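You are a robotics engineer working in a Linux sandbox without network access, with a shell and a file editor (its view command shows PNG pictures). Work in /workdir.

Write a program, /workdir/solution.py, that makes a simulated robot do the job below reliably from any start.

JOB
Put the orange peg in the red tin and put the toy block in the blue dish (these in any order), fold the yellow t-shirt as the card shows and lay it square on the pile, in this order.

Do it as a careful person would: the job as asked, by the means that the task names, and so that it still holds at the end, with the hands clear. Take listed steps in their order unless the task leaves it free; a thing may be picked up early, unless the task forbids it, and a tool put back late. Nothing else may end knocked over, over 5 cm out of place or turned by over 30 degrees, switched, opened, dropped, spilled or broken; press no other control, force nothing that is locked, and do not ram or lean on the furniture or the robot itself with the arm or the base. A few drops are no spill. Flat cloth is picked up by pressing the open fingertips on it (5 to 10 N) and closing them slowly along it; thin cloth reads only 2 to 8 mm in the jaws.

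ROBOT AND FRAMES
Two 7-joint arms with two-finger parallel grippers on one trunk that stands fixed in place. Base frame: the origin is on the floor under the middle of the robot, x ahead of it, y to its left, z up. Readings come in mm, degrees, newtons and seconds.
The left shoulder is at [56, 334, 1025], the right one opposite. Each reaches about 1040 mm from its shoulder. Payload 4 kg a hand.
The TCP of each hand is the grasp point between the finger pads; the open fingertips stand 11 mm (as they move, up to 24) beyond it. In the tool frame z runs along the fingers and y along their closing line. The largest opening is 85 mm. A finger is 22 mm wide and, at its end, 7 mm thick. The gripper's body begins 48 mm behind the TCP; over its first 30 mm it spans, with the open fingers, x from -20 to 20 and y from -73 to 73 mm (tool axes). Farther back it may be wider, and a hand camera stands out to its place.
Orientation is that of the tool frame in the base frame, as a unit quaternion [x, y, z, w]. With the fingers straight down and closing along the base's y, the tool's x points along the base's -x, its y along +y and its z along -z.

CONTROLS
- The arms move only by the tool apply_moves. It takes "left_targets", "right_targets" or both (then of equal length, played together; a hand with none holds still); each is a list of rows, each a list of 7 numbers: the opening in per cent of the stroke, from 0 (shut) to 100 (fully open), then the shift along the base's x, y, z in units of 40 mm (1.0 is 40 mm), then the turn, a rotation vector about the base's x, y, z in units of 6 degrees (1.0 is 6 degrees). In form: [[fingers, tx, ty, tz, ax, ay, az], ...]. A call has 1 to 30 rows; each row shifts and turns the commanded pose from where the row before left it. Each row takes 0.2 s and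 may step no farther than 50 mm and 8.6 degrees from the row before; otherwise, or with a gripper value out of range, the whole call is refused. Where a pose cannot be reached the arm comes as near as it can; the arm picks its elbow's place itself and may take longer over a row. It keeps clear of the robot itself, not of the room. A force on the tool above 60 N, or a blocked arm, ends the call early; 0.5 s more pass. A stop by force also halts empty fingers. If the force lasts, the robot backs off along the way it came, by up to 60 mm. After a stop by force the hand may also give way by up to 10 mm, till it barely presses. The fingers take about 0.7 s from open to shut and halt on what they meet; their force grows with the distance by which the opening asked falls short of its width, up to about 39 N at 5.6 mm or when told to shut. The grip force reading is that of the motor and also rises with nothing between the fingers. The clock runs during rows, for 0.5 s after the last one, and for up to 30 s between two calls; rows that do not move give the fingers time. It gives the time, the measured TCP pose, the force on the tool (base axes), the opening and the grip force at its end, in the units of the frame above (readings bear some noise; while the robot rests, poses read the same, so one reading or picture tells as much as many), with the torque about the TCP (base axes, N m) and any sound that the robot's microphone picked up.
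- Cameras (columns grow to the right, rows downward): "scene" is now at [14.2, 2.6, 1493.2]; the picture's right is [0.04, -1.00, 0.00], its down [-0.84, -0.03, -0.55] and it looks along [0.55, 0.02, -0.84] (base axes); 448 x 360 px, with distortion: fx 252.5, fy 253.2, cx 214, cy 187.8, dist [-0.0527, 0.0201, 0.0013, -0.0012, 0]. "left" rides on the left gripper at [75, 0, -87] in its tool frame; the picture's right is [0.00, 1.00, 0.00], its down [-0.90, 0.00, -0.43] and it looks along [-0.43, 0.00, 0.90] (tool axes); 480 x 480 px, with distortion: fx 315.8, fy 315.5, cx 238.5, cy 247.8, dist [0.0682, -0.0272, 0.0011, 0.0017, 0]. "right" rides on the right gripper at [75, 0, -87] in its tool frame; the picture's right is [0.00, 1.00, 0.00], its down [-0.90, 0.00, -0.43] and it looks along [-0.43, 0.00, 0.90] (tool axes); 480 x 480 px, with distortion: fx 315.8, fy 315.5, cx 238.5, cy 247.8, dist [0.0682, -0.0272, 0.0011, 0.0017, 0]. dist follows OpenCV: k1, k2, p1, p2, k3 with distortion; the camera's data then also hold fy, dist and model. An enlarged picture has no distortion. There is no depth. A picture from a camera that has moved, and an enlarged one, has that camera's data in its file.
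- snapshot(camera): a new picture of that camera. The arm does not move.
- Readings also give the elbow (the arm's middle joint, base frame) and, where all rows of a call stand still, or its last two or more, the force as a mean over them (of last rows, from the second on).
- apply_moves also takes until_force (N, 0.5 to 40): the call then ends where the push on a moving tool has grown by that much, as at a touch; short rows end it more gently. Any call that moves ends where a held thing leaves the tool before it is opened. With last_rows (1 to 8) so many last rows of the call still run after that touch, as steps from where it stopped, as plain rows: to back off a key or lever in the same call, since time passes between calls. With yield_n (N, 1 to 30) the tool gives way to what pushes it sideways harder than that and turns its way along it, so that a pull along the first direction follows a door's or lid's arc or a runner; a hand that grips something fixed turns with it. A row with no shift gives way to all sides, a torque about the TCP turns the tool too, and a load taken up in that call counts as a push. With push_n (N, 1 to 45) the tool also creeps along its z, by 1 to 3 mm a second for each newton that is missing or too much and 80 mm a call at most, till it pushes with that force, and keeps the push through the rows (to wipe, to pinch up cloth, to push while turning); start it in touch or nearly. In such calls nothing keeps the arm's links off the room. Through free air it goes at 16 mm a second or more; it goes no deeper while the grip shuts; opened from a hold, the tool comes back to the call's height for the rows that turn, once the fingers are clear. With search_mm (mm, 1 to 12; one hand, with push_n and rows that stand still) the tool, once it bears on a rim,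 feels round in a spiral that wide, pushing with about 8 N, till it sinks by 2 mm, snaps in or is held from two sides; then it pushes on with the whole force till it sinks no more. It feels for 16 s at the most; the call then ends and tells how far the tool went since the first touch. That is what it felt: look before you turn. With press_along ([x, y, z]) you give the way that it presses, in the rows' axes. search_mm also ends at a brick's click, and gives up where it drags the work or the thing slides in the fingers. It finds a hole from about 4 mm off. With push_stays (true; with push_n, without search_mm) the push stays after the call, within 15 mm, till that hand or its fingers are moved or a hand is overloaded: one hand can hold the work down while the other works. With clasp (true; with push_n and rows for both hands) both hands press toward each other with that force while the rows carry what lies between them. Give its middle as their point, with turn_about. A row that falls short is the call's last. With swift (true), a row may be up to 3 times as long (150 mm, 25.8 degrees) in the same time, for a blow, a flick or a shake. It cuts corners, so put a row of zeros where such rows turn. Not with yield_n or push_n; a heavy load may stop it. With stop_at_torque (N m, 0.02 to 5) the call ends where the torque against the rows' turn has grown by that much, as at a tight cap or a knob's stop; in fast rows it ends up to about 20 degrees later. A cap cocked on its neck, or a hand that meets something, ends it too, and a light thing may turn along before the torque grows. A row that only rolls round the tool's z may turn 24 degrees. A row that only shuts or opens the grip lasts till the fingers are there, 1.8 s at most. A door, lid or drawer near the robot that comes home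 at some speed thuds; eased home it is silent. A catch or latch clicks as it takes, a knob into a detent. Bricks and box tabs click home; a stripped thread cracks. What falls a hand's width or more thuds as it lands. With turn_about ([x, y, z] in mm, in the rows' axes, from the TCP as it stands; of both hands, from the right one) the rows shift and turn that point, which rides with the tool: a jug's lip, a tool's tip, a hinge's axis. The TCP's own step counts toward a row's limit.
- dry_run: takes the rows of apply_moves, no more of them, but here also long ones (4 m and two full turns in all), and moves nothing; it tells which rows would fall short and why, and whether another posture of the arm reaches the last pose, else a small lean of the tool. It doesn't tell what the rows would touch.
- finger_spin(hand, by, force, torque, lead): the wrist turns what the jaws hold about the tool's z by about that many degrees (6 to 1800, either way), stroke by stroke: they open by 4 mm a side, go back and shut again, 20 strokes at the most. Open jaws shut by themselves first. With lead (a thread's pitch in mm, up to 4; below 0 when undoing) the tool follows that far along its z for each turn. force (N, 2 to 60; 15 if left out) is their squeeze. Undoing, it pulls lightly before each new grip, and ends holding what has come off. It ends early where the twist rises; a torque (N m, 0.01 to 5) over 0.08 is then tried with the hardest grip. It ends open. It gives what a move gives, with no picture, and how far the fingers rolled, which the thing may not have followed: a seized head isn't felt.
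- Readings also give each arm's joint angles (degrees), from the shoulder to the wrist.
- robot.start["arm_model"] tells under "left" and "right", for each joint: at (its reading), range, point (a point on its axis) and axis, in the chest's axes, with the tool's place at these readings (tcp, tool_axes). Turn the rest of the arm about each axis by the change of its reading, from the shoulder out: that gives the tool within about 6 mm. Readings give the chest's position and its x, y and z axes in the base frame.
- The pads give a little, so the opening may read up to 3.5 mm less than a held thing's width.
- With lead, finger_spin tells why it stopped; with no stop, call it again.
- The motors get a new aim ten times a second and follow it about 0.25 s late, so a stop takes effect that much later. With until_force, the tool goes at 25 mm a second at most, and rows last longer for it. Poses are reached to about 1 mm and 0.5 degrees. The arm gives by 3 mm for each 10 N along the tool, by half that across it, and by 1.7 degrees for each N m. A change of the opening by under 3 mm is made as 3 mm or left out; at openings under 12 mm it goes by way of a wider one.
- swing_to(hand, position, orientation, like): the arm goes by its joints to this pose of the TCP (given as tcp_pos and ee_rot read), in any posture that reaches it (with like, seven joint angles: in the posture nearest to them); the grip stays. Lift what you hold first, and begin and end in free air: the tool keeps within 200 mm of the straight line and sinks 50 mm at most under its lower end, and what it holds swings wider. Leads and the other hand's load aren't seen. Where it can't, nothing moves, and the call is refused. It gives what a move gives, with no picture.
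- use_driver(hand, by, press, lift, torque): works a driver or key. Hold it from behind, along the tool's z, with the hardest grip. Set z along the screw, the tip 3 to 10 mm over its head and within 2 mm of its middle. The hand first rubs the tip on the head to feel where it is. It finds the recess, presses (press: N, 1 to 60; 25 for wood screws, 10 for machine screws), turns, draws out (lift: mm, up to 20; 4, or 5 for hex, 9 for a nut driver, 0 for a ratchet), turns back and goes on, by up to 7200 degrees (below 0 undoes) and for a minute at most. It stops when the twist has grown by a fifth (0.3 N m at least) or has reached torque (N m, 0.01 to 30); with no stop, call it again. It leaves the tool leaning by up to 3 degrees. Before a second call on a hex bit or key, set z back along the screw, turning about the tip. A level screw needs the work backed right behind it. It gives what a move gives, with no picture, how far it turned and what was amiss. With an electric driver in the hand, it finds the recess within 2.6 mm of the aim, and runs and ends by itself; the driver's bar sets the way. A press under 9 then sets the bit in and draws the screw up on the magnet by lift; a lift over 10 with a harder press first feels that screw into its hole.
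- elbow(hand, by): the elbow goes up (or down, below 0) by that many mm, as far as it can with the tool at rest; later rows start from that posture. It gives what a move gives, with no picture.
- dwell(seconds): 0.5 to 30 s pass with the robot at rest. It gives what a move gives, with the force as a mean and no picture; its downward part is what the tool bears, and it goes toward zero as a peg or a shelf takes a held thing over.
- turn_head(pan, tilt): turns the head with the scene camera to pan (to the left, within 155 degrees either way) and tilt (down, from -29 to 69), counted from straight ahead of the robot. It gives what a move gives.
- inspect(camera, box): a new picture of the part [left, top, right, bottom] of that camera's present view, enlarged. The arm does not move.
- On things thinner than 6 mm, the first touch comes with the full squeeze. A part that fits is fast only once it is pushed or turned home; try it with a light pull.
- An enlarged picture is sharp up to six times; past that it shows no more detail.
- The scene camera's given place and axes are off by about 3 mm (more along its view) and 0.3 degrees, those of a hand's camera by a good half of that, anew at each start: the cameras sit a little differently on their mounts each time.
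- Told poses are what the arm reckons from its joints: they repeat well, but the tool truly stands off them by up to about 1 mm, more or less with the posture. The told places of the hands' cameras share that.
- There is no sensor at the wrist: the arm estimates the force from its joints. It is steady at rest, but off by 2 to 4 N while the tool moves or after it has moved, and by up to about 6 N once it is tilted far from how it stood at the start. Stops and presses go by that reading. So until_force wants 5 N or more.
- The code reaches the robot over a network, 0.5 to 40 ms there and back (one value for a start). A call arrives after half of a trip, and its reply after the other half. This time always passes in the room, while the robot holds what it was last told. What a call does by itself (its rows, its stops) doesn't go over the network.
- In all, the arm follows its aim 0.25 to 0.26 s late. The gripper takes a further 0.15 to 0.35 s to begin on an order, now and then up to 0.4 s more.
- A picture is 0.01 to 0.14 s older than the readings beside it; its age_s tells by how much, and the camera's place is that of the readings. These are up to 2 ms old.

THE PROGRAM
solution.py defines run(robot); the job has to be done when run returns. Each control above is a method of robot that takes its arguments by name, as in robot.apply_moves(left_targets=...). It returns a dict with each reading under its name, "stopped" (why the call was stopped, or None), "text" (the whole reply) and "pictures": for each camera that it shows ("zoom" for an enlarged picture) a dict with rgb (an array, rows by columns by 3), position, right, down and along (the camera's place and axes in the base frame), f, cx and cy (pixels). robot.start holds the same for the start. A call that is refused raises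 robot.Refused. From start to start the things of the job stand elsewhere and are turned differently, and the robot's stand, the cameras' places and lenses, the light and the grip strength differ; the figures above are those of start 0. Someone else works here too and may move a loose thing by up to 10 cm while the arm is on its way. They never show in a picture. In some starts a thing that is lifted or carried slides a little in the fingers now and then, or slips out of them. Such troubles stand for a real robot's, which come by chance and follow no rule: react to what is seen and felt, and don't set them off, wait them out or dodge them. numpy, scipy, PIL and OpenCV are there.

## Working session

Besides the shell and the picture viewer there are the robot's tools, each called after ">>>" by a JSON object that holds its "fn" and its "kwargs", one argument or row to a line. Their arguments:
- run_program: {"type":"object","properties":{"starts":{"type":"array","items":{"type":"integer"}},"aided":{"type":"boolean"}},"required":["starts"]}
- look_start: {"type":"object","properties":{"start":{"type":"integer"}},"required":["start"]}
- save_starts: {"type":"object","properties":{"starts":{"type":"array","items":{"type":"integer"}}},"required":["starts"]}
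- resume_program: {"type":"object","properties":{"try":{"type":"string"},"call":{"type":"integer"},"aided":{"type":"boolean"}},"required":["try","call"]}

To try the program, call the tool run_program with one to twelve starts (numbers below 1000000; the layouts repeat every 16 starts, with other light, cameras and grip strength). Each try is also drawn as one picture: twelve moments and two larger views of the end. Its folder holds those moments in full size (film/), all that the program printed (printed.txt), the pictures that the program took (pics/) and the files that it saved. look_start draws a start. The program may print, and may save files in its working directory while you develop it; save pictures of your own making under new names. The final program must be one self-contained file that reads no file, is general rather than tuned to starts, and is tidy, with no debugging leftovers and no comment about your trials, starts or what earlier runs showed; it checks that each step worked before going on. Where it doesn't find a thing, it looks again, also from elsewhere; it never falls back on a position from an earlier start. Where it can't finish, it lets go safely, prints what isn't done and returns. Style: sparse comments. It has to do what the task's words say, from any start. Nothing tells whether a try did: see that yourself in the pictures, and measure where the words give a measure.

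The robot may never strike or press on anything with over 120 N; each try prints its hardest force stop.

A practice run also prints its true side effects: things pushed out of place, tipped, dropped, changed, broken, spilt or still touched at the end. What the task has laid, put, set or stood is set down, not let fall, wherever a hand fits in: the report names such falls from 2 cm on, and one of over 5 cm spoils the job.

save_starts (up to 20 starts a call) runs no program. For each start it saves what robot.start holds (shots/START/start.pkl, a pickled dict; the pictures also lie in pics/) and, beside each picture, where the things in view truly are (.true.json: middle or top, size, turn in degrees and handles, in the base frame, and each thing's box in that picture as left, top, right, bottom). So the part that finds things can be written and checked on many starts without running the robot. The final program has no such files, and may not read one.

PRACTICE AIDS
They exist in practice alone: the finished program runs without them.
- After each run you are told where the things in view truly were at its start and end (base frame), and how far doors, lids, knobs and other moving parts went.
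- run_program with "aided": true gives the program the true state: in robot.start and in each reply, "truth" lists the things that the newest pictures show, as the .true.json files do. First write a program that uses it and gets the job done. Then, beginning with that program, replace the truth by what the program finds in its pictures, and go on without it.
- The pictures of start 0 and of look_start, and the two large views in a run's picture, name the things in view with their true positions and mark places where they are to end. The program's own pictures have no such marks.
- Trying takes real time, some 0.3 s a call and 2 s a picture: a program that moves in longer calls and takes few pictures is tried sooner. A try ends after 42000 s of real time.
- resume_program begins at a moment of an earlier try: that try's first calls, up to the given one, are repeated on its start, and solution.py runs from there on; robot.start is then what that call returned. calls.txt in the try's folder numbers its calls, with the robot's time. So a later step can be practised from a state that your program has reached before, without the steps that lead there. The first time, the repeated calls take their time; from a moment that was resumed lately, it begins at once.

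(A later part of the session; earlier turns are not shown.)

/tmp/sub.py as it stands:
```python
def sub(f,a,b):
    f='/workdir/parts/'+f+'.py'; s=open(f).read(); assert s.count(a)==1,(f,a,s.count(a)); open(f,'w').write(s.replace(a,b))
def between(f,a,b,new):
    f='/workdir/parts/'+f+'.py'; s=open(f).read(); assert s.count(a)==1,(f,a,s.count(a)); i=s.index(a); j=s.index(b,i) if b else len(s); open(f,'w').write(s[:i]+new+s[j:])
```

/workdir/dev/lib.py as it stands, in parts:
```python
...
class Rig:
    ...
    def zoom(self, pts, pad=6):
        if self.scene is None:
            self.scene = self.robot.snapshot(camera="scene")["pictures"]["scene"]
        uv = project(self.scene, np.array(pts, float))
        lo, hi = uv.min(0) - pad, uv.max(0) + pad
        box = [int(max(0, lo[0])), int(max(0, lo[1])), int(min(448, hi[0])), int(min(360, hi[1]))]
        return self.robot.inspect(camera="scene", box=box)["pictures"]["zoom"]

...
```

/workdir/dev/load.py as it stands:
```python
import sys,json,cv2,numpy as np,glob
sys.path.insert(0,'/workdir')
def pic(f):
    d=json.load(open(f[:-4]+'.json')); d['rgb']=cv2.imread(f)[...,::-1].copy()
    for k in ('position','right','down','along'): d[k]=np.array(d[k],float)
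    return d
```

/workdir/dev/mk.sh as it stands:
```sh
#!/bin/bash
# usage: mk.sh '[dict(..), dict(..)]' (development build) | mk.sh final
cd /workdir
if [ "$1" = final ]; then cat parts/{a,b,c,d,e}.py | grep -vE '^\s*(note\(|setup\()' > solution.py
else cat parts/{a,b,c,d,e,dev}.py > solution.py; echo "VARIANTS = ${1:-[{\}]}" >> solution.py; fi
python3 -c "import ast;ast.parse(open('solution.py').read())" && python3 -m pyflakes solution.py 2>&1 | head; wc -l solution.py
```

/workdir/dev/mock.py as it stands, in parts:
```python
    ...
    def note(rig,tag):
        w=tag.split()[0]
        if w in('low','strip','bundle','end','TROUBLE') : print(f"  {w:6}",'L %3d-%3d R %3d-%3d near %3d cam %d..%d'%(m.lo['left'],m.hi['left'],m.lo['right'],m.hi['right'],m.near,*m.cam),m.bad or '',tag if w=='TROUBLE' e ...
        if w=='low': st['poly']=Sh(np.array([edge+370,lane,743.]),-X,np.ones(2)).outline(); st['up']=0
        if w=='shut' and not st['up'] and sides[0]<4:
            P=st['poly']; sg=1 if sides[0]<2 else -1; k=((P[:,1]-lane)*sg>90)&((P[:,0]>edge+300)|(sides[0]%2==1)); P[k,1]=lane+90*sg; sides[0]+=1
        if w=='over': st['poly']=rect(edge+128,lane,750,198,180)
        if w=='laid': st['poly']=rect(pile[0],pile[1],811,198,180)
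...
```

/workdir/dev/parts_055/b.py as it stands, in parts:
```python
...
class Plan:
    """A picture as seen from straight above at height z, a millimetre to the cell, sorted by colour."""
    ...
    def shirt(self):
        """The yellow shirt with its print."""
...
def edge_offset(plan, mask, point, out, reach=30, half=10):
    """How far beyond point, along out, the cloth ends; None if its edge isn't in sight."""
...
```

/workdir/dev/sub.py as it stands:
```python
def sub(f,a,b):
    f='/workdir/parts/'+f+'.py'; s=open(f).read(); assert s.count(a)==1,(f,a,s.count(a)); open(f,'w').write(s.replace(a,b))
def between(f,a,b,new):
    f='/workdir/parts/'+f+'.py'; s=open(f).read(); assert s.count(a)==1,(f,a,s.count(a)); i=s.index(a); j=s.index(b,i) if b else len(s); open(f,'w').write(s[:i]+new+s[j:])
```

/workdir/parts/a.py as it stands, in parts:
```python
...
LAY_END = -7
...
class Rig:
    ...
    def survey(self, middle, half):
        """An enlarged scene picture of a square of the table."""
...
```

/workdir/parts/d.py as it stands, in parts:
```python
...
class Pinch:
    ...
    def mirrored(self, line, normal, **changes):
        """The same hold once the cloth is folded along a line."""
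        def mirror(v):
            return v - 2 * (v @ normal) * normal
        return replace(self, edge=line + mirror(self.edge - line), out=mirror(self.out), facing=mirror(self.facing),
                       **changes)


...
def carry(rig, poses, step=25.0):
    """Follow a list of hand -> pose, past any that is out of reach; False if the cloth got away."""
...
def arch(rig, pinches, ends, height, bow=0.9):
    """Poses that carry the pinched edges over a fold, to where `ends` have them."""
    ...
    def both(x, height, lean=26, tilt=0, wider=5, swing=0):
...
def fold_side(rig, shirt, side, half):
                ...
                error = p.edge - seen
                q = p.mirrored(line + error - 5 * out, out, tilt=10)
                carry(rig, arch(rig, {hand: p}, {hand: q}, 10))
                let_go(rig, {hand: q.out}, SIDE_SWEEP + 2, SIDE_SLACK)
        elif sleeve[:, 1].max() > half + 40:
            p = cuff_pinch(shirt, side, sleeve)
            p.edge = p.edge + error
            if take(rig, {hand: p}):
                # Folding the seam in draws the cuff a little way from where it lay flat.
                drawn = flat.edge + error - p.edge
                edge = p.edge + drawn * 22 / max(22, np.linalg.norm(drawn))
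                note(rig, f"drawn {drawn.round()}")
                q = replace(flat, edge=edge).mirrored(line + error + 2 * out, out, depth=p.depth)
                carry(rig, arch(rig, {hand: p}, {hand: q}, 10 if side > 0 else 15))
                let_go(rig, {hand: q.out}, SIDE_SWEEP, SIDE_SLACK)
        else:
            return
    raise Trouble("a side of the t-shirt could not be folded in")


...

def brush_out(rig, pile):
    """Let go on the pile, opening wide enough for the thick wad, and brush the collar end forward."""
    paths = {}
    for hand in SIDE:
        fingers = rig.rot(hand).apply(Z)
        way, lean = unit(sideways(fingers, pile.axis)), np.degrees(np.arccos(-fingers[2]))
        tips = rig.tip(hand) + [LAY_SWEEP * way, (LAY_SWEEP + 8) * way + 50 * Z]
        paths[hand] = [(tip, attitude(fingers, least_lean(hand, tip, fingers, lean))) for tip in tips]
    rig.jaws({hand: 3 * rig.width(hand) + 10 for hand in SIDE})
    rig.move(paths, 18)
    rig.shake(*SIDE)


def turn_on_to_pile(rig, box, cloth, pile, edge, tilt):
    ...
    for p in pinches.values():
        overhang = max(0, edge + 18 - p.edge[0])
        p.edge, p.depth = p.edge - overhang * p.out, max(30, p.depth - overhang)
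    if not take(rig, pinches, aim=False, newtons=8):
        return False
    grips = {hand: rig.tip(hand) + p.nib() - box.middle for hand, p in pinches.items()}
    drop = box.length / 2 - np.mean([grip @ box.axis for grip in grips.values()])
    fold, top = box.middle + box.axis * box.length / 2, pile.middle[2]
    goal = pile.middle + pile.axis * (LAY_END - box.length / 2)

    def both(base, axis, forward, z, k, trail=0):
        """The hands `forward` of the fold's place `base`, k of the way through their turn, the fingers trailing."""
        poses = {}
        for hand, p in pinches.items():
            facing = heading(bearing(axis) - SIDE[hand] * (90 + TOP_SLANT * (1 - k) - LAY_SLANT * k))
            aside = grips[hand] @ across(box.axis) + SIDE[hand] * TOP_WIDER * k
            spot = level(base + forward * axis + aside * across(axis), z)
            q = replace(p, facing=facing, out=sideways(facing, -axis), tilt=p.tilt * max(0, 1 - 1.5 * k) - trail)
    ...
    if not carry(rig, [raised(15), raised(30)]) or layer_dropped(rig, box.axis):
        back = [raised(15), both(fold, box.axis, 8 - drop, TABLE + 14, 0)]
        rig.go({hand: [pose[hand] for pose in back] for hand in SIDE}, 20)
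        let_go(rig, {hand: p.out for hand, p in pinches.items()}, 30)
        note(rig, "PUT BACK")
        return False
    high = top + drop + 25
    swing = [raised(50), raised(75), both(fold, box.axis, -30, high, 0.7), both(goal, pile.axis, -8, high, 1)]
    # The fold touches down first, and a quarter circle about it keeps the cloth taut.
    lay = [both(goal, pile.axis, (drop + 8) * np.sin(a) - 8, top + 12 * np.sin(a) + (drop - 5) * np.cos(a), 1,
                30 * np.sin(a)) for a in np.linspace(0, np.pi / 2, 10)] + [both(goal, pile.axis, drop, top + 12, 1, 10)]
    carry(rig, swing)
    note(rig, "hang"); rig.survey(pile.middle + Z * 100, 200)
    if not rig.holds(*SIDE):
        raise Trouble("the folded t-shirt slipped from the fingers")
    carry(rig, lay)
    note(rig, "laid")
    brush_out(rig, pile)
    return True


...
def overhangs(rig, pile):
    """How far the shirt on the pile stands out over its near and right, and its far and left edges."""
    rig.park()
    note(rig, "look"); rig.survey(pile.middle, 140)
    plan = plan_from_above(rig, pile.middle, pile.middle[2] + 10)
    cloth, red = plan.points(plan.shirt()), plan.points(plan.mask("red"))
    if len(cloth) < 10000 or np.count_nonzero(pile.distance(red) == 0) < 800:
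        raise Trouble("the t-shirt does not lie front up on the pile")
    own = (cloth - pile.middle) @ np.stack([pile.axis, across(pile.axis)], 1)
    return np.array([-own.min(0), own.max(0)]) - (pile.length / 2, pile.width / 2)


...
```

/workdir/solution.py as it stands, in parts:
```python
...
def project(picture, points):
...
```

View /tmp/a.png

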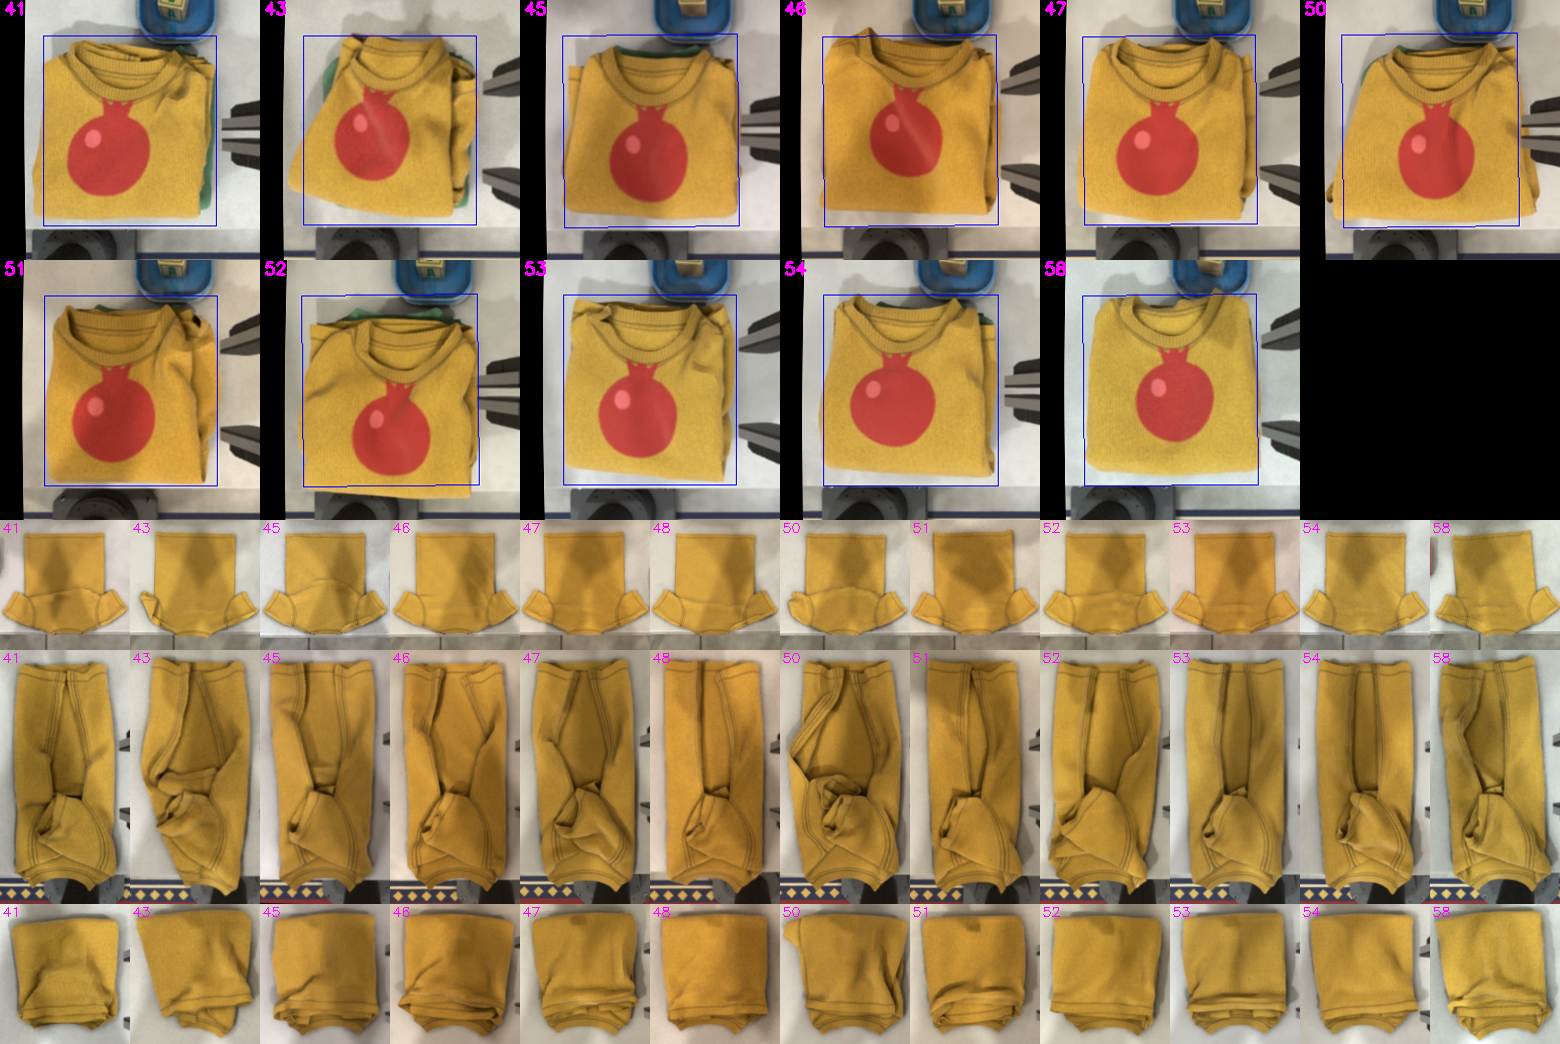

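```bash
cd /workdir && tail -1 runs/044_start41/solution.py; sed -n 22,34p runs/044_start41/solution.py | tr '\n' ' '; echo; for s in 57 64 56 62 67 63 60 59 66 61 74; do echo "$s"; tac runs/056_start$s/log.txt | sed '/^pile/q' | tac | grep -E '^(shut|hang|laid|!!)' | sed -E 's/ t=[^|]*//' | cut -c1-150; done; cat dev/loss.py
```

```text
VARIANTS = [dict(YAW=24),dict(YAW=34),dict(YAW=24,SIDE_SWEEP=10,SIDE_SLACK=22,FOLD_SPREAD=6),dict(YAW=34,SIDE_SWEEP=10,SIDE_SLACK=22,FOLD_SPREAD=6)]
FOLD_SPREAD = 4 HEM_SHORT = 36 TOP_DEPTH = 70 TOP_APART = 92 TOP_SLANT = 3 TOP_WIDER = 3 LAY_SLANT = 8 LAY_END = -7 LAY_TOUCH = 5 LAY_SWEEP = 55 YAW = 30 SIDE_SWEEP = 18 SIDE_SLACK = 11 
57
shut| l [492, 18, 752] F[-2, 0, 8] w7.1 | r [492, -52, 751] F[-2, 4, 8] w7.1
hang| l [411, -398, 983] F[0, 1, 0] w6.5 | r [410, -477, 983] F[-1, 3, 2] w6.0
laid| l [566, -394, 825] F[1, 0, 3] w6.5 | r [565, -477, 823] F[-1, 4, 3] w6.0
64
shut| l [501, 106, 750] F[-1, 1, 9] w8.0 | r [509, 33, 751] F[-1, 0, 8] w7.6
hang| l [413, -236, 970] F[0, 1, -1] w7.1 | r [414, -315, 971] F[1, 0, 2] w5.2
laid| l [566, -234, 816] F[-1, -2, 3] w7.6 | r [567, -315, 816] F[-2, 1, 3] w5.2
56
shut| l [495, 53, 751] F[2, 0, 4] w7.6 | r [490, -19, 751] F[0, -2, 8] w7.6
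hang| l [407, -333, 976] F[2, 0, -1] w6.8 | r [409, -414, 976] F[-2, 0, -2] w6.8
laid| l [562, -332, 819] F[2, 0, 0] w6.8 | r [561, -413, 820] F[0, -1, 1] w6.8
62
shut| l [494, 115, 752] F[0, 0, 11] w7.2 | r [495, 42, 751] F[0, 2, 7] w6.4
hang| l [412, -237, 976] F[-1, -2, -1] w6.4 | r [411, -320, 977] F[1, 3, 0] w6.4
laid| l [567, -239, 818] F[-1, -1, 3] w6.1 | r [568, -319, 817] F[-1, -1, 2] w6.4
67
shut| l [552, 49, 752] F[1, -1, 4] w7.6 | r [550, -24, 752] F[-4, -1, 12] w5.6
hang| l [461, -296, 979] F[0, -2, -1] w7.2 | r [460, -376, 980] F[-1, 4, 1] w4.8
laid| l [616, -294, 822] F[-1, -2, 2] w7.2 | r [616, -376, 821] F[-2, 1, 5] w4.8
63
shut| l [496, 56, 751] F[-2, 1, 8] w7.6 | r [501, -18, 751] F[1, 1, 7] w6.0
hang| l [416, -295, 971] F[0, 0, 1] w6.8 | r [417, -376, 972] F[-3, 2, -1] w5.2
laid| l [568, -295, 818] F[0, -1, 5] w6.8 | r [567, -376, 816] F[-2, 3, 2] w5.2
60
shut| l [501, 70, 752] F[2, 3, 7] w8.5 | r [495, -3, 752] F[1, 0, 9] w8.1
hang| l [420, -313, 978] F[2, 0, 0] w8.1 | r [426, -392, 978] F[2, 3, 1] w7.2
laid| l [575, -300, 820] F[-1, -1, 3] w7.5 | r [582, -380, 821] F[1, 2, 5] w7.2
59
shut| l [513, 66, 754] F[5, -2, 12] w8.5 | r [507, -6, 752] F[-1, 2, 5] w7.0
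hang| l [404, -282, 974] F[2, -3, 0] w7.8 | r [404, -360, 975] F[-1, 5, -1] w6.7
laid| l [557, -283, 822] F[0, -2, 7] w7.0 | r [557, -362, 819] F[-1, 4, 2] w6.7
66
shut| l [501, 45, 751] F[4, -3, 7] w8.9 | r [504, -30, 753] F[2, 1, 8] w8.1
hang| l [410, -292, 983] F[2, -2, 0] w8.1 | r [409, -373, 984] F[1, 2, -1] w7.3
laid| l [563, -292, 824] F[2, -2, 1] w7.6 | r [563, -375, 825] F[1, 1, 4] w6.8
61
shut| l [503, 115, 751] F[0, 0, 10] w8.1 | r [502, 43, 752] F[3, 1, 8] w6.0
hang| l [402, -244, 983] F[2, -1, 0] w7.5 | r [403, -322, 984] F[-1, 2, 0] w6.0
laid| l [562, -241, 823] F[1, -2, 0] w7.3 | r [561, -323, 822] F[1, 0, 3] w5.7
74
shut| l [497, 21, 751] F[1, 1, 7] w8.4 | r [497, -52, 753] F[2, 3, 7] w7.3
hang| l [402, -398, 985] F[0, -1, -2] w7.7 | r [402, -477, 987] F[1, 2, 0] w6.4
laid| l [564, -395, 826] F[0, -1, 0] w7.7 | r [563, -477, 824] F[2, 3, 2] w6.4
import sys,re; sys.path[:0]=['/workdir/dev','/workdir']
from load import *
from solution import *
from numpy import array
for r in [r for k in sys.argv[1].split(',') for r in sorted(glob.glob(f'/workdir/runs/{k}*'))]:
    fs=sorted(glob.glob(r+'/pics/*right.png')); L=open(r+'/log.txt').read(); p=pic(fs[-1-('stroke' in L)]); pile=eval(re.findall(r'^pile (Box\(.*\)) t=',L,re.M)[-1])
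    plan=Plan(p,pile.middle,135,813); u=(plan.points(plan.shirt())-pile.middle)@pile.axis
    top=Plan(p,pile.middle,105,826); red=(top.points(blobs(top.mask('red'),1)[0])-pile.middle)@pile.axis
    print(r.split('start')[1],'b',*re.findall(r'^bundle.*length=(\d+)',L,re.M),': %d+%d+%d=%d'%(red.min()-u.min(),np.ptp(red),u.max()-red.max(),np.ptp(u)),end=' | ')
```

```bash
cd /workdir && cat > /tmp/h.py <<'P'
import sys,re; sys.path[:0]=['/workdir/dev','/workdir']
from load import *
from solution import *
ims=[]
for s in '57 64 56 63 60 59 66 61 74 55'.split():
    r=f'/workdir/runs/056_start{s}'; L=open(r+'/log.txt').read()
    m=re.findall(r'^hang.*l (\[.*?\]).*r (\[.*?\]) F',L,re.M)[-1]; a,b=map(lambda t:np.array(eval(t),float),m); mid=(a+b)/2
    p=pic(sorted(glob.glob(r+'/pics/*zoom.png'))[-2])
    g=np.moveaxis(np.indices((280,300)),0,-1); P=mid+(60-g[...,:1])*Z+(150-g[...,1:])*Y
    im=cv2.remap(p['rgb'],project(p,P).astype(np.float32),None,cv2.INTER_CUBIC)[...,::-1].copy()
    im=cv2.convertScaleAbs(im,alpha=min(2,225/max(1,np.percentile(im[...,2],97))))
    cv2.line(im,(0,207),(300,207),(255,0,0)); cv2.putText(im,s,(4,14),0,.55,(255,0,255),2); ims.append(im)
cv2.imwrite('/tmp/a.png',np.vstack([np.hstack(ims[:5]),np.hstack(ims[5:])]))
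P
python3 /tmp/h.py; for s in 57 61 74; do grep -n -i inspect runs/056_start$s/calls.txt | tail -2 | cut -c1-100;  done; tail -22 runs/056_start61/calls.txt | cut -c1-90; grep -h ^hang runs/056_start{57,61,74}/log.txt | cut -c1-20
```

```text
178:178 274.6 s inspect
186:186 292.2 s inspect
193:193 294.3 s inspect
201:201 319.6 s inspect
178:178 274.0 s inspect
184:184 289.2 s inspect
183 276.9 s apply_moves
184 278.2 s apply_moves
185 280.2 s apply_moves
186 281.5 s apply_moves
187 282.8 s apply_moves
188 285.8 s apply_moves
189 286.5 s apply_moves
190 287.9 s apply_moves
191 287.9 s inspect
192 294.3 s apply_moves
193 294.3 s inspect
194 299.4 s apply_moves
195 300.7 s apply_moves
196 302.6 s apply_moves
197 305.5 s apply_moves
198 311.2 s apply_moves
199 311.9 s apply_moves
200 319.6 s swing_to
201 319.6 s inspect
202 322.9 s apply_moves
203 322.9 s snapshot
204 326.4 s apply_moves
hang t=274.6 rt=1360
hang t=294.3 rt=1391
hang t=273.9 rt=1403
```

View /tmp/a.png

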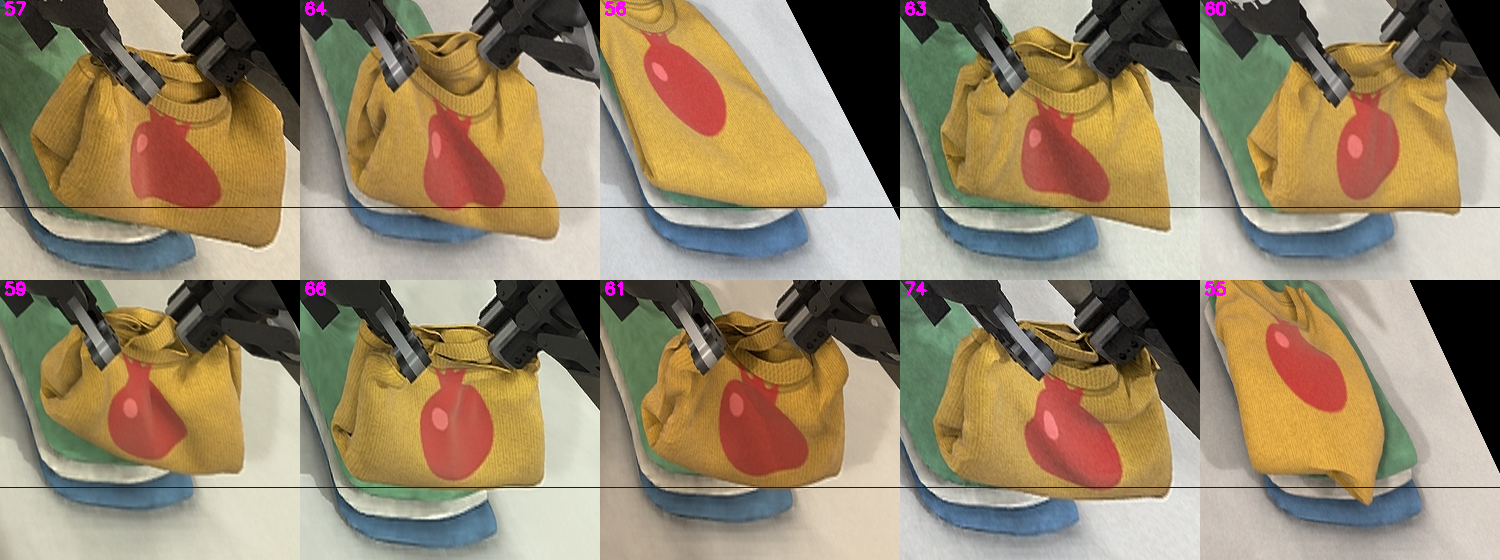

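```bash
cd /workdir/dev && python3 - <<'P'
from sub import *
between('d','                # Folding the seam in draws','                carry(rig, arch(rig, {hand: p}, {hand: q}, 10 if','''                q = replace(flat, edge=flat.edge + error).mirrored(line + error + 2 * out, out, depth=p.depth)
''')
sub('d','def brush_out(rig, pile):','''def fold_overhang(rig, pile):
    """How far the shirt's fold stands out over the pile's near edge."""
    near = pile.middle - pile.axis * pile.length / 2
    plan = Plan(rig.survey(near, 120), near, 120, near[2] + 3)
    return edge_offset(plan, plan.shirt(), near, -pile.axis, 70, 55) or 0


def brush_out(rig, pile):''')
sub('d','''    goal = pile.middle + pile.axis * (LAY_END - box.length / 2)
''','''    # Laid short at first, because cloth can be drawn on but not pushed back.
    goal = pile.middle - pile.axis * (pile.length / 2 + LAY_SHORT)
''')
between('d','    # The fold touches down first','    carry(rig, swing)','''    lay = [both(goal, pile.axis, (drop + 8) * np.sin(a) - 8, top + 12 * np.sin(a) + (drop - 5) * np.cos(a), 1,
                30 * np.sin(a)) for a in np.linspace(0, np.pi / 2, 10)]
''')
sub('d','''    note(rig, "laid")
''','''    forward = drop
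    for _ in range(3):
        over = fold_overhang(rig, pile)
        note(rig, f"laid {over}")
        if over <= 0:
            break
        forward = min(forward + over + 3, drop + LAY_SHORT + 10)
        carry(rig, [both(goal, pile.axis, forward, top + 12, 1, 30)], 8)
    carry(rig, [both(goal, pile.axis, forward, top + 12, 1, 10)])
    note(rig, f"untilted {fold_overhang(rig, pile)}")
''')
sub('d','''    note(rig, "look"); rig.survey(pile.middle, 140)''','''    note(rig, f"look {fold_overhang(rig, pile)}"); rig.survey(pile.middle, 140)''')
sub('a','LAY_END = -7','LAY_SHORT = 34')
P
cd .. && dev/mk.sh '[dict()]' && python3 dev/mock.py 3 10 0 | grep TROUBLE | cut -c1-170
```

```text
python3.13: No module named pyflakes
1203 solution.py
  TROUBLE L 378-710 R 330-681 near  84 cam -103..0  TROUBLE folding the t-shirt on to the pile: the t-shirt does not lie front up on the pile
  TROUBLE L 336-708 R 294-674 near  84 cam -103..0  TROUBLE folding the t-shirt on to the pile: the t-shirt does not lie front up on the pile
  TROUBLE L 323-700 R 289-629 near  83 cam -103..0  TROUBLE folding the t-shirt on to the pile: the t-shirt does not lie front up on the pile
```

>>> {"fn": "run_program", "kwargs": {
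  "starts": [55,57,59,61,64,67,74,68,69,70,76,82]
}}

```text
start 55: the program ran to its end; ended at 298 s after 191 calls; force stops 0; side effects: none; picture: runs/057_start55/film.png
truly, at the start (base frame, mm): orange peg middle [493.0, 303.0, 748.0], turned -118.0 degrees; red tin top [614.0, 363.0, 744.0], turned 75.0 degrees; toy block middle [586.0, -161.0, 756.0], turned 158.0 degrees; blue dish top [695.0, -370.0, 744.0], turned -90.0 degrees; yellow t-shirt middle [625.0, 40.0, 742.0], its own corners (two of the hem, then the upper outer ends) [[420.0, 191.0, 742.0], [420.0, -111.0, 743.0], [726.0, -190.0, 743.0], [726.0, 270.0, 743.0]], the middle of its top edge [805.0, 40.0, 742.0], 100% lying open; folded green t-shirt middle [530.0, -330.0, 791.0], turned -90.0 degrees; folded cream t-shirt middle [532.0, -325.0, 770.0], turned -89.0 degrees; folded blue t-shirt middle [527.0, -331.0, 750.0], turned -91.0 degrees; red tin middle [614.0, 363.0, 760.0], turned 75.0 degrees; blue dish middle [695.0, -370.0, 750.0], turned -90.0 degrees
truly, at the end (base frame, mm): orange peg middle [618.0, 363.0, 752.0], turned -179.0 degrees; red tin top [614.0, 363.0, 744.0], turned 75.0 degrees; toy block middle [693.0, -370.0, 760.0], turned 177.0 degrees; blue dish top [695.0, -370.0, 744.0], turned -90.0 degrees; yellow t-shirt middle [522.0, -330.0, 814.0], its own corners (two of the hem, then the upper outer ends) [[602.0, -312.0, 818.0], [606.0, -367.0, 813.0], [536.0, -282.0, 810.0], [542.0, -375.0, 815.0]], the middle of its top edge [609.0, -330.0, 818.0], 25% lying open; folded green t-shirt middle [530.0, -330.0, 791.0], turned -90.0 degrees; folded cream t-shirt middle [532.0, -325.0, 770.0], turned -89.0 degrees; folded blue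 t-shirt middle [527.0, -331.0, 750.0], turned -91.0 degrees; red tin middle [614.0, 363.0, 760.0], turned 75.0 degrees; blue dish middle [695.0, -370.0, 750.0], turned -90.0 degrees

start 57: the program ran to its end; ended at 297 s after 195 calls; force stops 0; side effects: none; picture: runs/057_start57/film.png
truly, at the start (base frame, mm): orange peg middle [451.0, 206.0, 748.0], turned -103.0 degrees; red tin top [655.0, 285.0, 744.0], turned -90.0 degrees; toy block middle [728.0, -353.0, 756.0], turned 131.0 degrees; blue dish top [695.0, -470.0, 744.0], turned -90.0 degrees; yellow t-shirt middle [626.0, -39.0, 742.0], its own corners (two of the hem, then the upper outer ends) [[418.0, 107.0, 742.0], [424.0, -194.0, 742.0], [732.0, -267.0, 743.0], [722.0, 193.0, 743.0]], the middle of its top edge [806.0, -35.0, 742.0], 100% lying open; red tin middle [655.0, 285.0, 760.0], turned -90.0 degrees; folded green t-shirt middle [531.0, -430.0, 791.0], turned -90.0 degrees; folded cream t-shirt middle [532.0, -425.0, 770.0], turned -89.0 degrees; folded blue t-shirt middle [527.0, -431.0, 750.0], turned -91.0 degrees; blue dish middle [695.0, -470.0, 750.0], turned -90.0 degrees
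truly, at the end (base frame, mm): orange peg middle [658.0, 286.0, 752.0], turned 177.0 degrees; red tin top [655.0, 285.0, 744.0], turned -90.0 degrees; toy block middle [697.0, -471.0, 760.0], turned 78.0 degrees; blue dish top [695.0, -470.0, 744.0], turned -90.0 degrees; yellow t-shirt middle [527.0, -436.0, 813.0], its own corners (two of the hem, then the upper outer ends) [[606.0, -400.0, 810.0], [605.0, -476.0, 809.0], [549.0, -398.0, 811.0], [560.0, -477.0, 815.0]], the middle of its top edge [622.0, -436.0, 809.0], 28% lying open; folded green t-shirt middle [531.0, -430.0, 791.0], turned -90.0 degrees; folded cream t-shirt middle [532.0, -425.0, 770.0], turned -89.0 degrees; folded blue t-shirt middle [527.0, -431.0, 750.0], turned -91.0 degrees; blue dish middle [695.0, -470.0, 750.0], turned -90.0 degrees; red tin middle [655.0, 285.0, 760.0], turned -90.0 degrees

start 59: the program ran to its end; ended at 306 s after 191 calls; force stops 0; side effects: none; picture: runs/057_start59/film.png
truly, at the start (base frame, mm): orange peg middle [473.0, 322.0, 748.0], turned -24.0 degrees; red tin top [655.0, 385.0, 744.0], turned -90.0 degrees; toy block middle [561.0, -155.0, 756.0], turned -71.0 degrees; blue dish top [770.0, -289.0, 744.0], turned 100.0 degrees; yellow t-shirt middle [625.0, 40.0, 742.0], its own corners (two of the hem, then the upper outer ends) [[420.0, 191.0, 742.0], [420.0, -111.0, 743.0], [726.0, -190.0, 743.0], [726.0, 270.0, 743.0]], the middle of its top edge [805.0, 40.0, 742.0], 100% lying open; folded green t-shirt middle [530.0, -330.0, 791.0], turned -90.0 degrees; folded cream t-shirt middle [532.0, -325.0, 770.0], turned -89.0 degrees; folded blue t-shirt middle [527.0, -331.0, 750.0], turned -91.0 degrees;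 red tin middle [655.0, 385.0, 760.0], turned -90.0 degrees; blue dish middle [770.0, -289.0, 750.0], turned 100.0 degrees
truly, at the end (base frame, mm): orange peg middle [656.0, 383.0, 752.0], turned 9.0 degrees; red tin top [655.0, 385.0, 744.0], turned -90.0 degrees; toy block middle [770.0, -291.0, 760.0], turned -86.0 degrees; blue dish top [770.0, -289.0, 744.0], turned 100.0 degrees; yellow t-shirt middle [523.0, -327.0, 815.0], its own corners (two of the hem, then the upper outer ends) [[595.0, -311.0, 824.0], [597.0, -368.0, 814.0], [539.0, -303.0, 808.0], [514.0, -363.0, 812.0]], the middle of its top edge [615.0, -341.0, 820.0], 25% lying open; folded green t-shirt middle [530.0, -330.0, 791.0], turned -90.0 degrees; folded cream t-shirt middle [532.0, -325.0, 770.0], turned -89.0 degrees; folded blue t-shirt middle [527.0, -331.0, 750.0], turned -91.0 degrees; red tin middle [655.0, 385.0, 760.0], turned -90.0 degrees

start 61: the program ran to its end; ended at 373 s after 233 calls; force stops 0; side effects: none; picture: runs/057_start61/film.png
truly, at the start (base frame, mm): orange peg middle [599.0, 328.0, 748.0], turned 24.0 degrees; red tin top [568.0, 482.0, 744.0], turned -106.0 degrees; toy block middle [725.0, -205.0, 756.0], turned 108.0 degrees; blue dish top [695.0, -320.0, 744.0], turned -90.0 degrees; yellow t-shirt middle [625.0, 90.0, 742.0], its own corners (two of the hem, then the upper outer ends) [[420.0, 241.0, 742.0], [420.0, -61.0, 743.0], [726.0, -140.0, 743.0], [726.0, 320.0, 743.0]], the middle of its top edge [805.0, 90.0, 742.0], 100% lying open; red tin middle [568.0, 482.0, 760.0], turned -106.0 degrees; folded green t-shirt middle [531.0, -280.0, 791.0], turned -90.0 degrees; folded cream t-shirt middle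 [532.0, -275.0, 770.0], turned -89.0 degrees; folded blue t-shirt middle [527.0, -281.0, 750.0], turned -91.0 degrees
truly, at the end (base frame, mm): orange peg middle [569.0, 482.0, 752.0], turned 20.0 degrees; red tin top [568.0, 482.0, 744.0], turned -106.0 degrees; toy block middle [795.0, -226.0, 756.0], turned 103.0 degrees; blue dish top [695.0, -320.0, 744.0], turned -90.0 degrees; yellow t-shirt middle [518.0, -285.0, 817.0], its own corners (two of the hem, then the upper outer ends) [[594.0, -236.0, 814.0], [587.0, -309.0, 809.0], [515.0, -249.0, 822.0], [530.0, -333.0, 826.0]], the middle of its top edge [608.0, -272.0, 806.0], 24% lying open; red tin middle [568.0, 482.0, 760.0], turned -106.0 degrees; folded green t-shirt middle [531.0, -280.0, 791.0], turned -90.0 degrees; folded cream t-shirt middle [532.0, -275.0, 770.0], turned -89.0 degrees; folded blue t-shirt middle [527.0, -281.0, 750.0], turned -91.0 degrees; blue dish middle [695.0, -320.0, 750.0], turned -90.0 degrees
Not done: putting the block in the dish (the toy block is not in the blue dish).

start 64: the program ran to its end; ended at 303 s after 197 calls; force stops 0; side effects: none; picture: runs/057_start64/film.png
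truly, at the start (base frame, mm): orange peg middle [529.0, 347.0, 748.0], turned -12.0 degrees; red tin top [655.0, 435.0, 744.0], turned -90.0 degrees; toy block middle [752.0, -198.0, 756.0], turned -147.0 degrees; blue dish top [695.0, -320.0, 744.0], turned -90.0 degrees; yellow t-shirt middle [640.0, 113.0, 742.0], its own corners (two of the hem, then the upper outer ends) [[443.0, 274.0, 742.0], [427.0, -27.0, 742.0], [729.0, -123.0, 743.0], [753.0, 337.0, 743.0]], the middle of its top edge [820.0, 103.0, 742.0], 100% lying open; folded green t-shirt middle [530.0, -280.0, 791.0], turned -90.0 degrees; folded cream t-shirt middle [532.0, -275.0, 770.0], turned -89.0 degrees; folded blue t-shirt middle [527.0, -281.0, 750.0], turned -91.0 degrees; red tin middle [655.0, 435.0, 760.0], turned -90.0 degrees
truly, at the end (base frame, mm): orange peg middle [657.0, 434.0, 752.0], turned 14.0 degrees; red tin top [655.0, 435.0, 744.0], turned -90.0 degrees; toy block middle [696.0, -319.0, 760.0], turned -179.0 degrees; blue dish top [695.0, -320.0, 744.0], turned -90.0 degrees; yellow t-shirt middle [532.0, -275.0, 813.0], its own corners (two of the hem, then the upper outer ends) [[629.0, -259.0, 817.0], [618.0, -313.0, 812.0], [526.0, -239.0, 809.0], [523.0, -326.0, 819.0]], the middle of its top edge [623.0, -272.0, 820.0], 27% lying open; red tin middle [655.0, 435.0, 760.0], turned -90.0 degrees; folded green t-shirt middle [531.0, -280.0, 791.0], turned -90.0 degrees; folded cream t-shirt middle [532.0, -275.0, 770.0], turned -89.0 degrees; folded blue t-shirt middle [527.0, -281.0, 750.0], turned -91.0 degrees; blue dish middle [695.0, -320.0, 750.0], turned -90.0 degrees

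start 67: the program ran to its end; ended at 307 s after 195 calls; force stops 0; side effects: none; picture: runs/057_start67/film.png
truly, at the start (base frame, mm): orange peg middle [500.0, 358.0, 748.0], turned 108.0 degrees; red tin top [705.0, 385.0, 744.0], turned -90.0 degrees; toy block middle [663.0, -162.0, 756.0], turned 6.0 degrees; blue dish top [745.0, -370.0, 744.0], turned -90.0 degrees; yellow t-shirt middle [688.0, 54.0, 742.0], its own corners (two of the hem, then the upper outer ends) [[482.0, 203.0, 742.0], [484.0, -98.0, 743.0], [790.0, -176.0, 743.0], [787.0, 285.0, 743.0]], the middle of its top edge [868.0, 55.0, 742.0], 100% lying open; folded green t-shirt middle [580.0, -330.0, 791.0], turned -90.0 degrees; folded cream t-shirt middle [582.0, -325.0, 770.0], turned -89.0 degrees; folded blue t-shirt middle [577.0, -331.0, 750.0], turned -91.0 degrees; blue dish middle [745.0, -370.0, 750.0], turned -90.0 degrees
truly, at the end (base frame, mm): orange peg middle [709.0, 382.0, 752.0], turned -172.0 degrees; red tin top [705.0, 385.0, 744.0], turned -90.0 degrees; toy block middle [743.0, -370.0, 760.0], turned 87.0 degrees; yellow t-shirt middle [601.0, -327.0, 814.0], its own corners (two of the hem, then the upper outer ends) [[688.0, -314.0, 822.0], [684.0, -374.0, 814.0], [619.0, -276.0, 811.0], [583.0, -374.0, 815.0]], the middle of its top edge [691.0, -337.0, 816.0], 26% lying open; folded green t-shirt middle [582.0, -330.0, 791.0], turned -90.0 degrees; folded cream t-shirt middle [583.0, -325.0, 770.0], turned -89.0 degrees; folded blue t-shirt middle [577.0, -331.0, 750.0], turned -91.0 degrees; red tin middle [705.0, 385.0, 760.0], turned -90.0 degrees; blue dish middle [745.0, -370.0, 750.0], turned -90.0 degrees
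Not done: folding the t-shirt on to the pile (the t-shirt lies on the pile, but its size or an edge is 31 mm off).

start 74: the program ran to its end; ended at 324 s after 210 calls; force stops 0; side effects: none; picture: runs/057_start74/film.png
truly, at the start (base frame, mm): orange peg middle [478.0, 402.0, 748.0], turned 177.0 degrees; red tin top [655.0, 285.0, 744.0], turned -90.0 degrees; toy block middle [766.0, -326.0, 756.0], turned 104.0 degrees; blue dish top [695.0, -470.0, 744.0], turned -90.0 degrees; yellow t-shirt middle [639.0, -38.0, 742.0], its own corners (two of the hem, then the upper outer ends) [[437.0, 116.0, 742.0], [431.0, -185.0, 742.0], [735.0, -270.0, 743.0], [744.0, 190.0, 743.0]], the middle of its top edge [819.0, -42.0, 742.0], 100% lying open; folded green t-shirt middle [531.0, -430.0, 791.0], turned -90.0 degrees; folded cream t-shirt middle [532.0, -425.0, 770.0], turned -89.0 degrees; folded blue t-shirt middle [527.0, -431.0, 750.0], turned -91.0 degrees; red tin middle [655.0, 285.0, 760.0], turned -90.0 degrees; blue dish middle [695.0, -470.0, 750.0], turned -90.0 degrees
truly, at the end (base frame, mm): orange peg middle [659.0, 282.0, 752.0], turned 171.0 degrees; red tin top [655.0, 285.0, 744.0], turned -90.0 degrees; toy block middle [696.0, -473.0, 760.0], turned -12.0 degrees; blue dish top [695.0, -470.0, 744.0], turned -90.0 degrees; yellow t-shirt middle [527.0, -435.0, 813.0], its own corners (two of the hem, then the upper outer ends) [[617.0, -405.0, 816.0], [617.0, -475.0, 811.0], [537.0, -399.0, 806.0], [524.0, -481.0, 815.0]], the middle of its top edge [617.0, -431.0, 817.0], 28% lying open; folded green t-shirt middle [531.0, -430.0, 791.0], turned -90.0 degrees; folded cream t-shirt middle [532.0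, -425.0, 770.0], turned -89.0 degrees; folded blue t-shirt middle [527.0, -431.0, 750.0], turned -91.0 degrees; blue dish middle [695.0, -470.0, 750.0], turned -90.0 degrees; red tin middle [655.0, 285.0, 760.0], turned -90.0 degrees

start 68: the program ran to its end; ended at 320 s after 204 calls; force stops 0; side effects: none; picture: runs/057_start68/film.png
truly, at the start (base frame, mm): orange peg middle [518.0, 287.0, 748.0], turned 12.0 degrees; red tin top [655.0, 385.0, 744.0], turned -90.0 degrees; toy block middle [693.0, -256.0, 756.0], turned 173.0 degrees; blue dish top [695.0, -370.0, 744.0], turned -90.0 degrees; yellow t-shirt middle [616.0, 59.0, 742.0], its own corners (two of the hem, then the upper outer ends) [[406.0, 202.0, 742.0], [416.0, -99.0, 742.0], [725.0, -167.0, 743.0], [709.0, 293.0, 743.0]], the middle of its top edge [796.0, 65.0, 742.0], 100% lying open; red tin middle [655.0, 385.0, 760.0], turned -90.0 degrees; folded green t-shirt middle [530.0, -330.0, 791.0], turned -90.0 degrees; folded cream t-shirt middle [532.0, -325.0, 770.0], turned -89.0 degrees; folded blue t-shirt middle [527.0, -331.0, 750.0], turned -91.0 degrees; blue dish middle [695.0, -370.0, 750.0], turned -90.0 degrees
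truly, at the end (base frame, mm): orange peg middle [658.0, 382.0, 752.0], turned 8.0 degrees; red tin top [655.0, 385.0, 744.0], turned -90.0 degrees; toy block middle [700.0, -370.0, 760.0], turned 87.0 degrees; blue dish top [695.0, -370.0, 744.0], turned -90.0 degrees; yellow t-shirt middle [519.0, -332.0, 816.0], its own corners (two of the hem, then the upper outer ends) [[609.0, -332.0, 815.0], [589.0, -367.0, 812.0], [547.0, -279.0, 812.0], [508.0, -386.0, 814.0]], the middle of its top edge [611.0, -332.0, 818.0], 24% lying open; folded green t-shirt middle [530.0, -330.0, 791.0], turned -90.0 degrees; folded cream t-shirt middle [532.0, -325.0, 770.0], turned -89.0 degrees; folded blue t-shirt middle [527.0, -331.0, 750.0], turned -91.0 degrees; red tin middle [655.0, 385.0, 760.0], turned -90.0 degrees; blue dish middle [695.0, -370.0, 750.0], turned -90.0 degrees

start 69: the program ran to its end; ended at 335 s after 216 calls; force stops 0; side effects: none; picture: runs/057_start69/film.png
truly, at the start (base frame, mm): orange peg middle [545.0, 478.0, 748.0], turned -103.0 degrees; red tin top [655.0, 385.0, 744.0], turned -90.0 degrees; toy block middle [713.0, -223.0, 756.0], turned 2.0 degrees; blue dish top [695.0, -370.0, 744.0], turned -90.0 degrees; yellow t-shirt middle [629.0, 51.0, 742.0], its own corners (two of the hem, then the upper outer ends) [[437.0, 217.0, 742.0], [412.0, -83.0, 742.0], [711.0, -187.0, 743.0], [748.0, 272.0, 743.0]], the middle of its top edge [808.0, 36.0, 742.0], 100% lying open; folded green t-shirt middle [531.0, -330.0, 791.0], turned -90.0 degrees; red tin middle [655.0, 385.0, 760.0], turned -90.0 degrees; folded cream t-shirt middle [532.0, -325.0, 770.0], turned -89.0 degrees; folded blue t-shirt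 middle [527.0, -331.0, 750.0], turned -91.0 degrees; blue dish middle [695.0, -370.0, 750.0], turned -90.0 degrees
truly, at the end (base frame, mm): orange peg middle [657.0, 385.0, 752.0], turned -171.0 degrees; red tin top [655.0, 385.0, 744.0], turned -90.0 degrees; toy block middle [695.0, -368.0, 760.0], turned -3.0 degrees; blue dish top [695.0, -370.0, 744.0], turned -90.0 degrees; yellow t-shirt middle [517.0, -337.0, 813.0], its own corners (two of the hem, then the upper outer ends) [[594.0, -312.0, 812.0], [603.0, -367.0, 817.0], [524.0, -294.0, 811.0], [529.0, -372.0, 817.0]], the middle of its top edge [600.0, -342.0, 820.0], 28% lying open; folded green t-shirt middle [531.0, -330.0, 791.0], turned -90.0 degrees; folded cream t-shirt middle [532.0, -325.0, 770.0], turned -89.0 degrees; folded blue t-shirt middle [527.0, -331.0, 750.0], turned -91.0 degrees; red tin middle [655.0, 385.0, 760.0], turned -90.0 degrees; blue dish middle [695.0, -370.0, 750.0], turned -90.0 degrees

start 70: the program ran to its end; ended at 352 s after 226 calls; force stops 0; side effects: kt tin was pushed out of place; picture: runs/057_start70/film.png
truly, at the start (base frame, mm): orange peg middle [560.0, 444.0, 748.0], turned 9.0 degrees; red tin top [655.0, 335.0, 744.0], turned -90.0 degrees; toy block middle [776.0, -267.0, 756.0], turned 148.0 degrees; blue dish top [695.0, -420.0, 744.0], turned -90.0 degrees; yellow t-shirt middle [625.0, -10.0, 742.0], its own corners (two of the hem, then the upper outer ends) [[420.0, 141.0, 742.0], [420.0, -161.0, 743.0], [726.0, -240.0, 743.0], [726.0, 220.0, 743.0]], the middle of its top edge [805.0, -10.0, 742.0], 100% lying open; folded green t-shirt middle [530.0, -380.0, 791.0], turned -90.0 degrees; folded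 cream t-shirt middle [532.0, -375.0, 770.0], turned -89.0 degrees; red tin middle [655.0, 335.0, 760.0], turned -90.0 degrees; folded blue t-shirt middle [527.0, -381.0, 750.0], turned -91.0 degrees; blue dish middle [695.0, -420.0, 750.0], turned -90.0 degrees
truly, at the end (base frame, mm): orange peg middle [688.0, 274.0, 752.0], turned -4.0 degrees; red tin top [686.0, 273.0, 744.0], turned -104.0 degrees; toy block middle [695.0, -419.0, 760.0], turned 173.0 degrees; blue dish top [695.0, -420.0, 744.0], turned -90.0 degrees; yellow t-shirt middle [511.0, -386.0, 815.0], its own corners (two of the hem, then the upper outer ends) [[591.0, -352.0, 810.0], [581.0, -416.0, 812.0], [528.0, -353.0, 807.0], [505.0, -405.0, 810.0]], the middle of its top edge [598.0, -389.0, 809.0], 28% lying open; folded green t-shirt middle [531.0, -380.0, 791.0], turned -90.0 degrees; folded cream t-shirt middle [532.0, -375.0, 770.0], turned -89.0 degrees; folded blue t-shirt middle [527.0, -381.0, 750.0], turned -91.0 degrees; blue dish middle [695.0, -420.0, 750.0], turned -90.0 degrees

start 76: the program ran to its end; ended at 321 s after 207 calls; force stops 0; side effects: none; picture: runs/057_start76/film.png
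truly, at the start (base frame, mm): orange peg middle [522.0, 347.0, 748.0], turned -69.0 degrees; red tin top [655.0, 385.0, 744.0], turned -90.0 degrees; toy block middle [722.0, -219.0, 756.0], turned 92.0 degrees; blue dish top [744.0, -325.0, 744.0], turned -180.0 degrees; yellow t-shirt middle [624.0, 67.0, 742.0], its own corners (two of the hem, then the upper outer ends) [[416.0, 213.0, 742.0], [422.0, -88.0, 742.0], [730.0, -161.0, 743.0], [720.0, 299.0, 743.0]], the middle of its top edge [804.0, 71.0, 742.0], 100% lying open; folded green t-shirt middle [546.0, -338.0, 791.0], turned -86.0 degrees; folded cream t-shirt middle [546.0, -330.0, 770.0], turned -85.0 degrees; red tin middle [655.0, 385.0, 760.0], turned -90.0 degrees; folded blue t-shirt middle [542.0, -338.0, 750.0], turned -87.0 degrees; blue dish middle [744.0, -325.0, 750.0], turned -180.0 degrees
truly, at the end (base frame, mm): orange peg middle [657.0, 381.0, 752.0], turned 0.0 degrees; red tin top [655.0, 385.0, 744.0], turned -90.0 degrees; toy block middle [744.0, -326.0, 760.0], turned 1.0 degrees; blue dish top [744.0, -325.0, 744.0], turned -180.0 degrees; yellow t-shirt middle [525.0, -345.0, 815.0], its own corners (two of the hem, then the upper outer ends) [[611.0, -329.0, 810.0], [615.0, -381.0, 811.0], [539.0, -283.0, 811.0], [536.0, -387.0, 820.0]], the middle of its top edge [604.0, -346.0, 812.0], 26% lying open; folded green t-shirt middle [546.0, -338.0, 791.0], turned -86.0 degrees; folded cream t-shirt middle [546.0, -330.0, 770.0], turned -85.0 degrees; folded blue t-shirt middle [542.0, -338.0, 750.0], turned -87.0 degrees; red tin middle [655.0, 385.0, 760.0], turned -90.0 degrees

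start 82: the program ran to its end; ended at 309 s after 195 calls; force stops 0; side effects: none; picture: runs/057_start82/film.png
truly, at the start (base frame, mm): orange peg middle [471.0, 388.0, 748.0], turned 29.0 degrees; red tin top [655.0, 385.0, 744.0], turned -90.0 degrees; toy block middle [770.0, -219.0, 756.0], turned -109.0 degrees; blue dish top [695.0, -370.0, 744.0], turned -90.0 degrees; yellow t-shirt middle [641.0, 57.0, 742.0], its own corners (two of the hem, then the upper outer ends) [[442.0, 215.0, 742.0], [430.0, -85.0, 742.0], [732.0, -177.0, 743.0], [751.0, 283.0, 743.0]], the middle of its top edge [821.0, 49.0, 742.0], 100% lying open; folded green t-shirt middle [530.0, -330.0, 791.0], turned -90.0 degrees; red tin middle [655.0, 385.0, 760.0], turned -90.0 degrees; folded cream t-shirt middle [532.0, -325.0, 770.0], turned -89.0 degrees; folded blue t-shirt middle [527.0, -331.0, 750.0], turned -91.0 degrees; blue dish middle [695.0, -370.0, 750.0], turned -90.0 degrees
truly, at the end (base frame, mm): orange peg middle [656.0, 386.0, 752.0], turned 5.0 degrees; red tin top [655.0, 385.0, 744.0], turned -90.0 degrees; toy block middle [695.0, -372.0, 760.0], turned -93.0 degrees; blue dish top [695.0, -370.0, 744.0], turned -90.0 degrees; yellow t-shirt middle [513.0, -334.0, 815.0], its own corners (two of the hem, then the upper outer ends) [[609.0, -307.0, 811.0], [551.0, -383.0, 809.0], [525.0, -301.0, 812.0], [504.0, -383.0, 812.0]], the middle of its top edge [601.0, -334.0, 814.0], 27% lying open; folded green t-shirt middle [531.0, -330.0, 791.0], turned -90.0 degrees; folded cream t-shirt middle [532.0, -325.0, 770.0], turned -89.0 degrees; folded blue t-shirt middle [527.0, -331.0, 750.0], turned -91.0 degrees; red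 tin middle [655.0, 385.0, 760.0], turned -90.0 degrees; blue dish middle [695.0, -370.0, 750.0], turned -90.0 degrees
```

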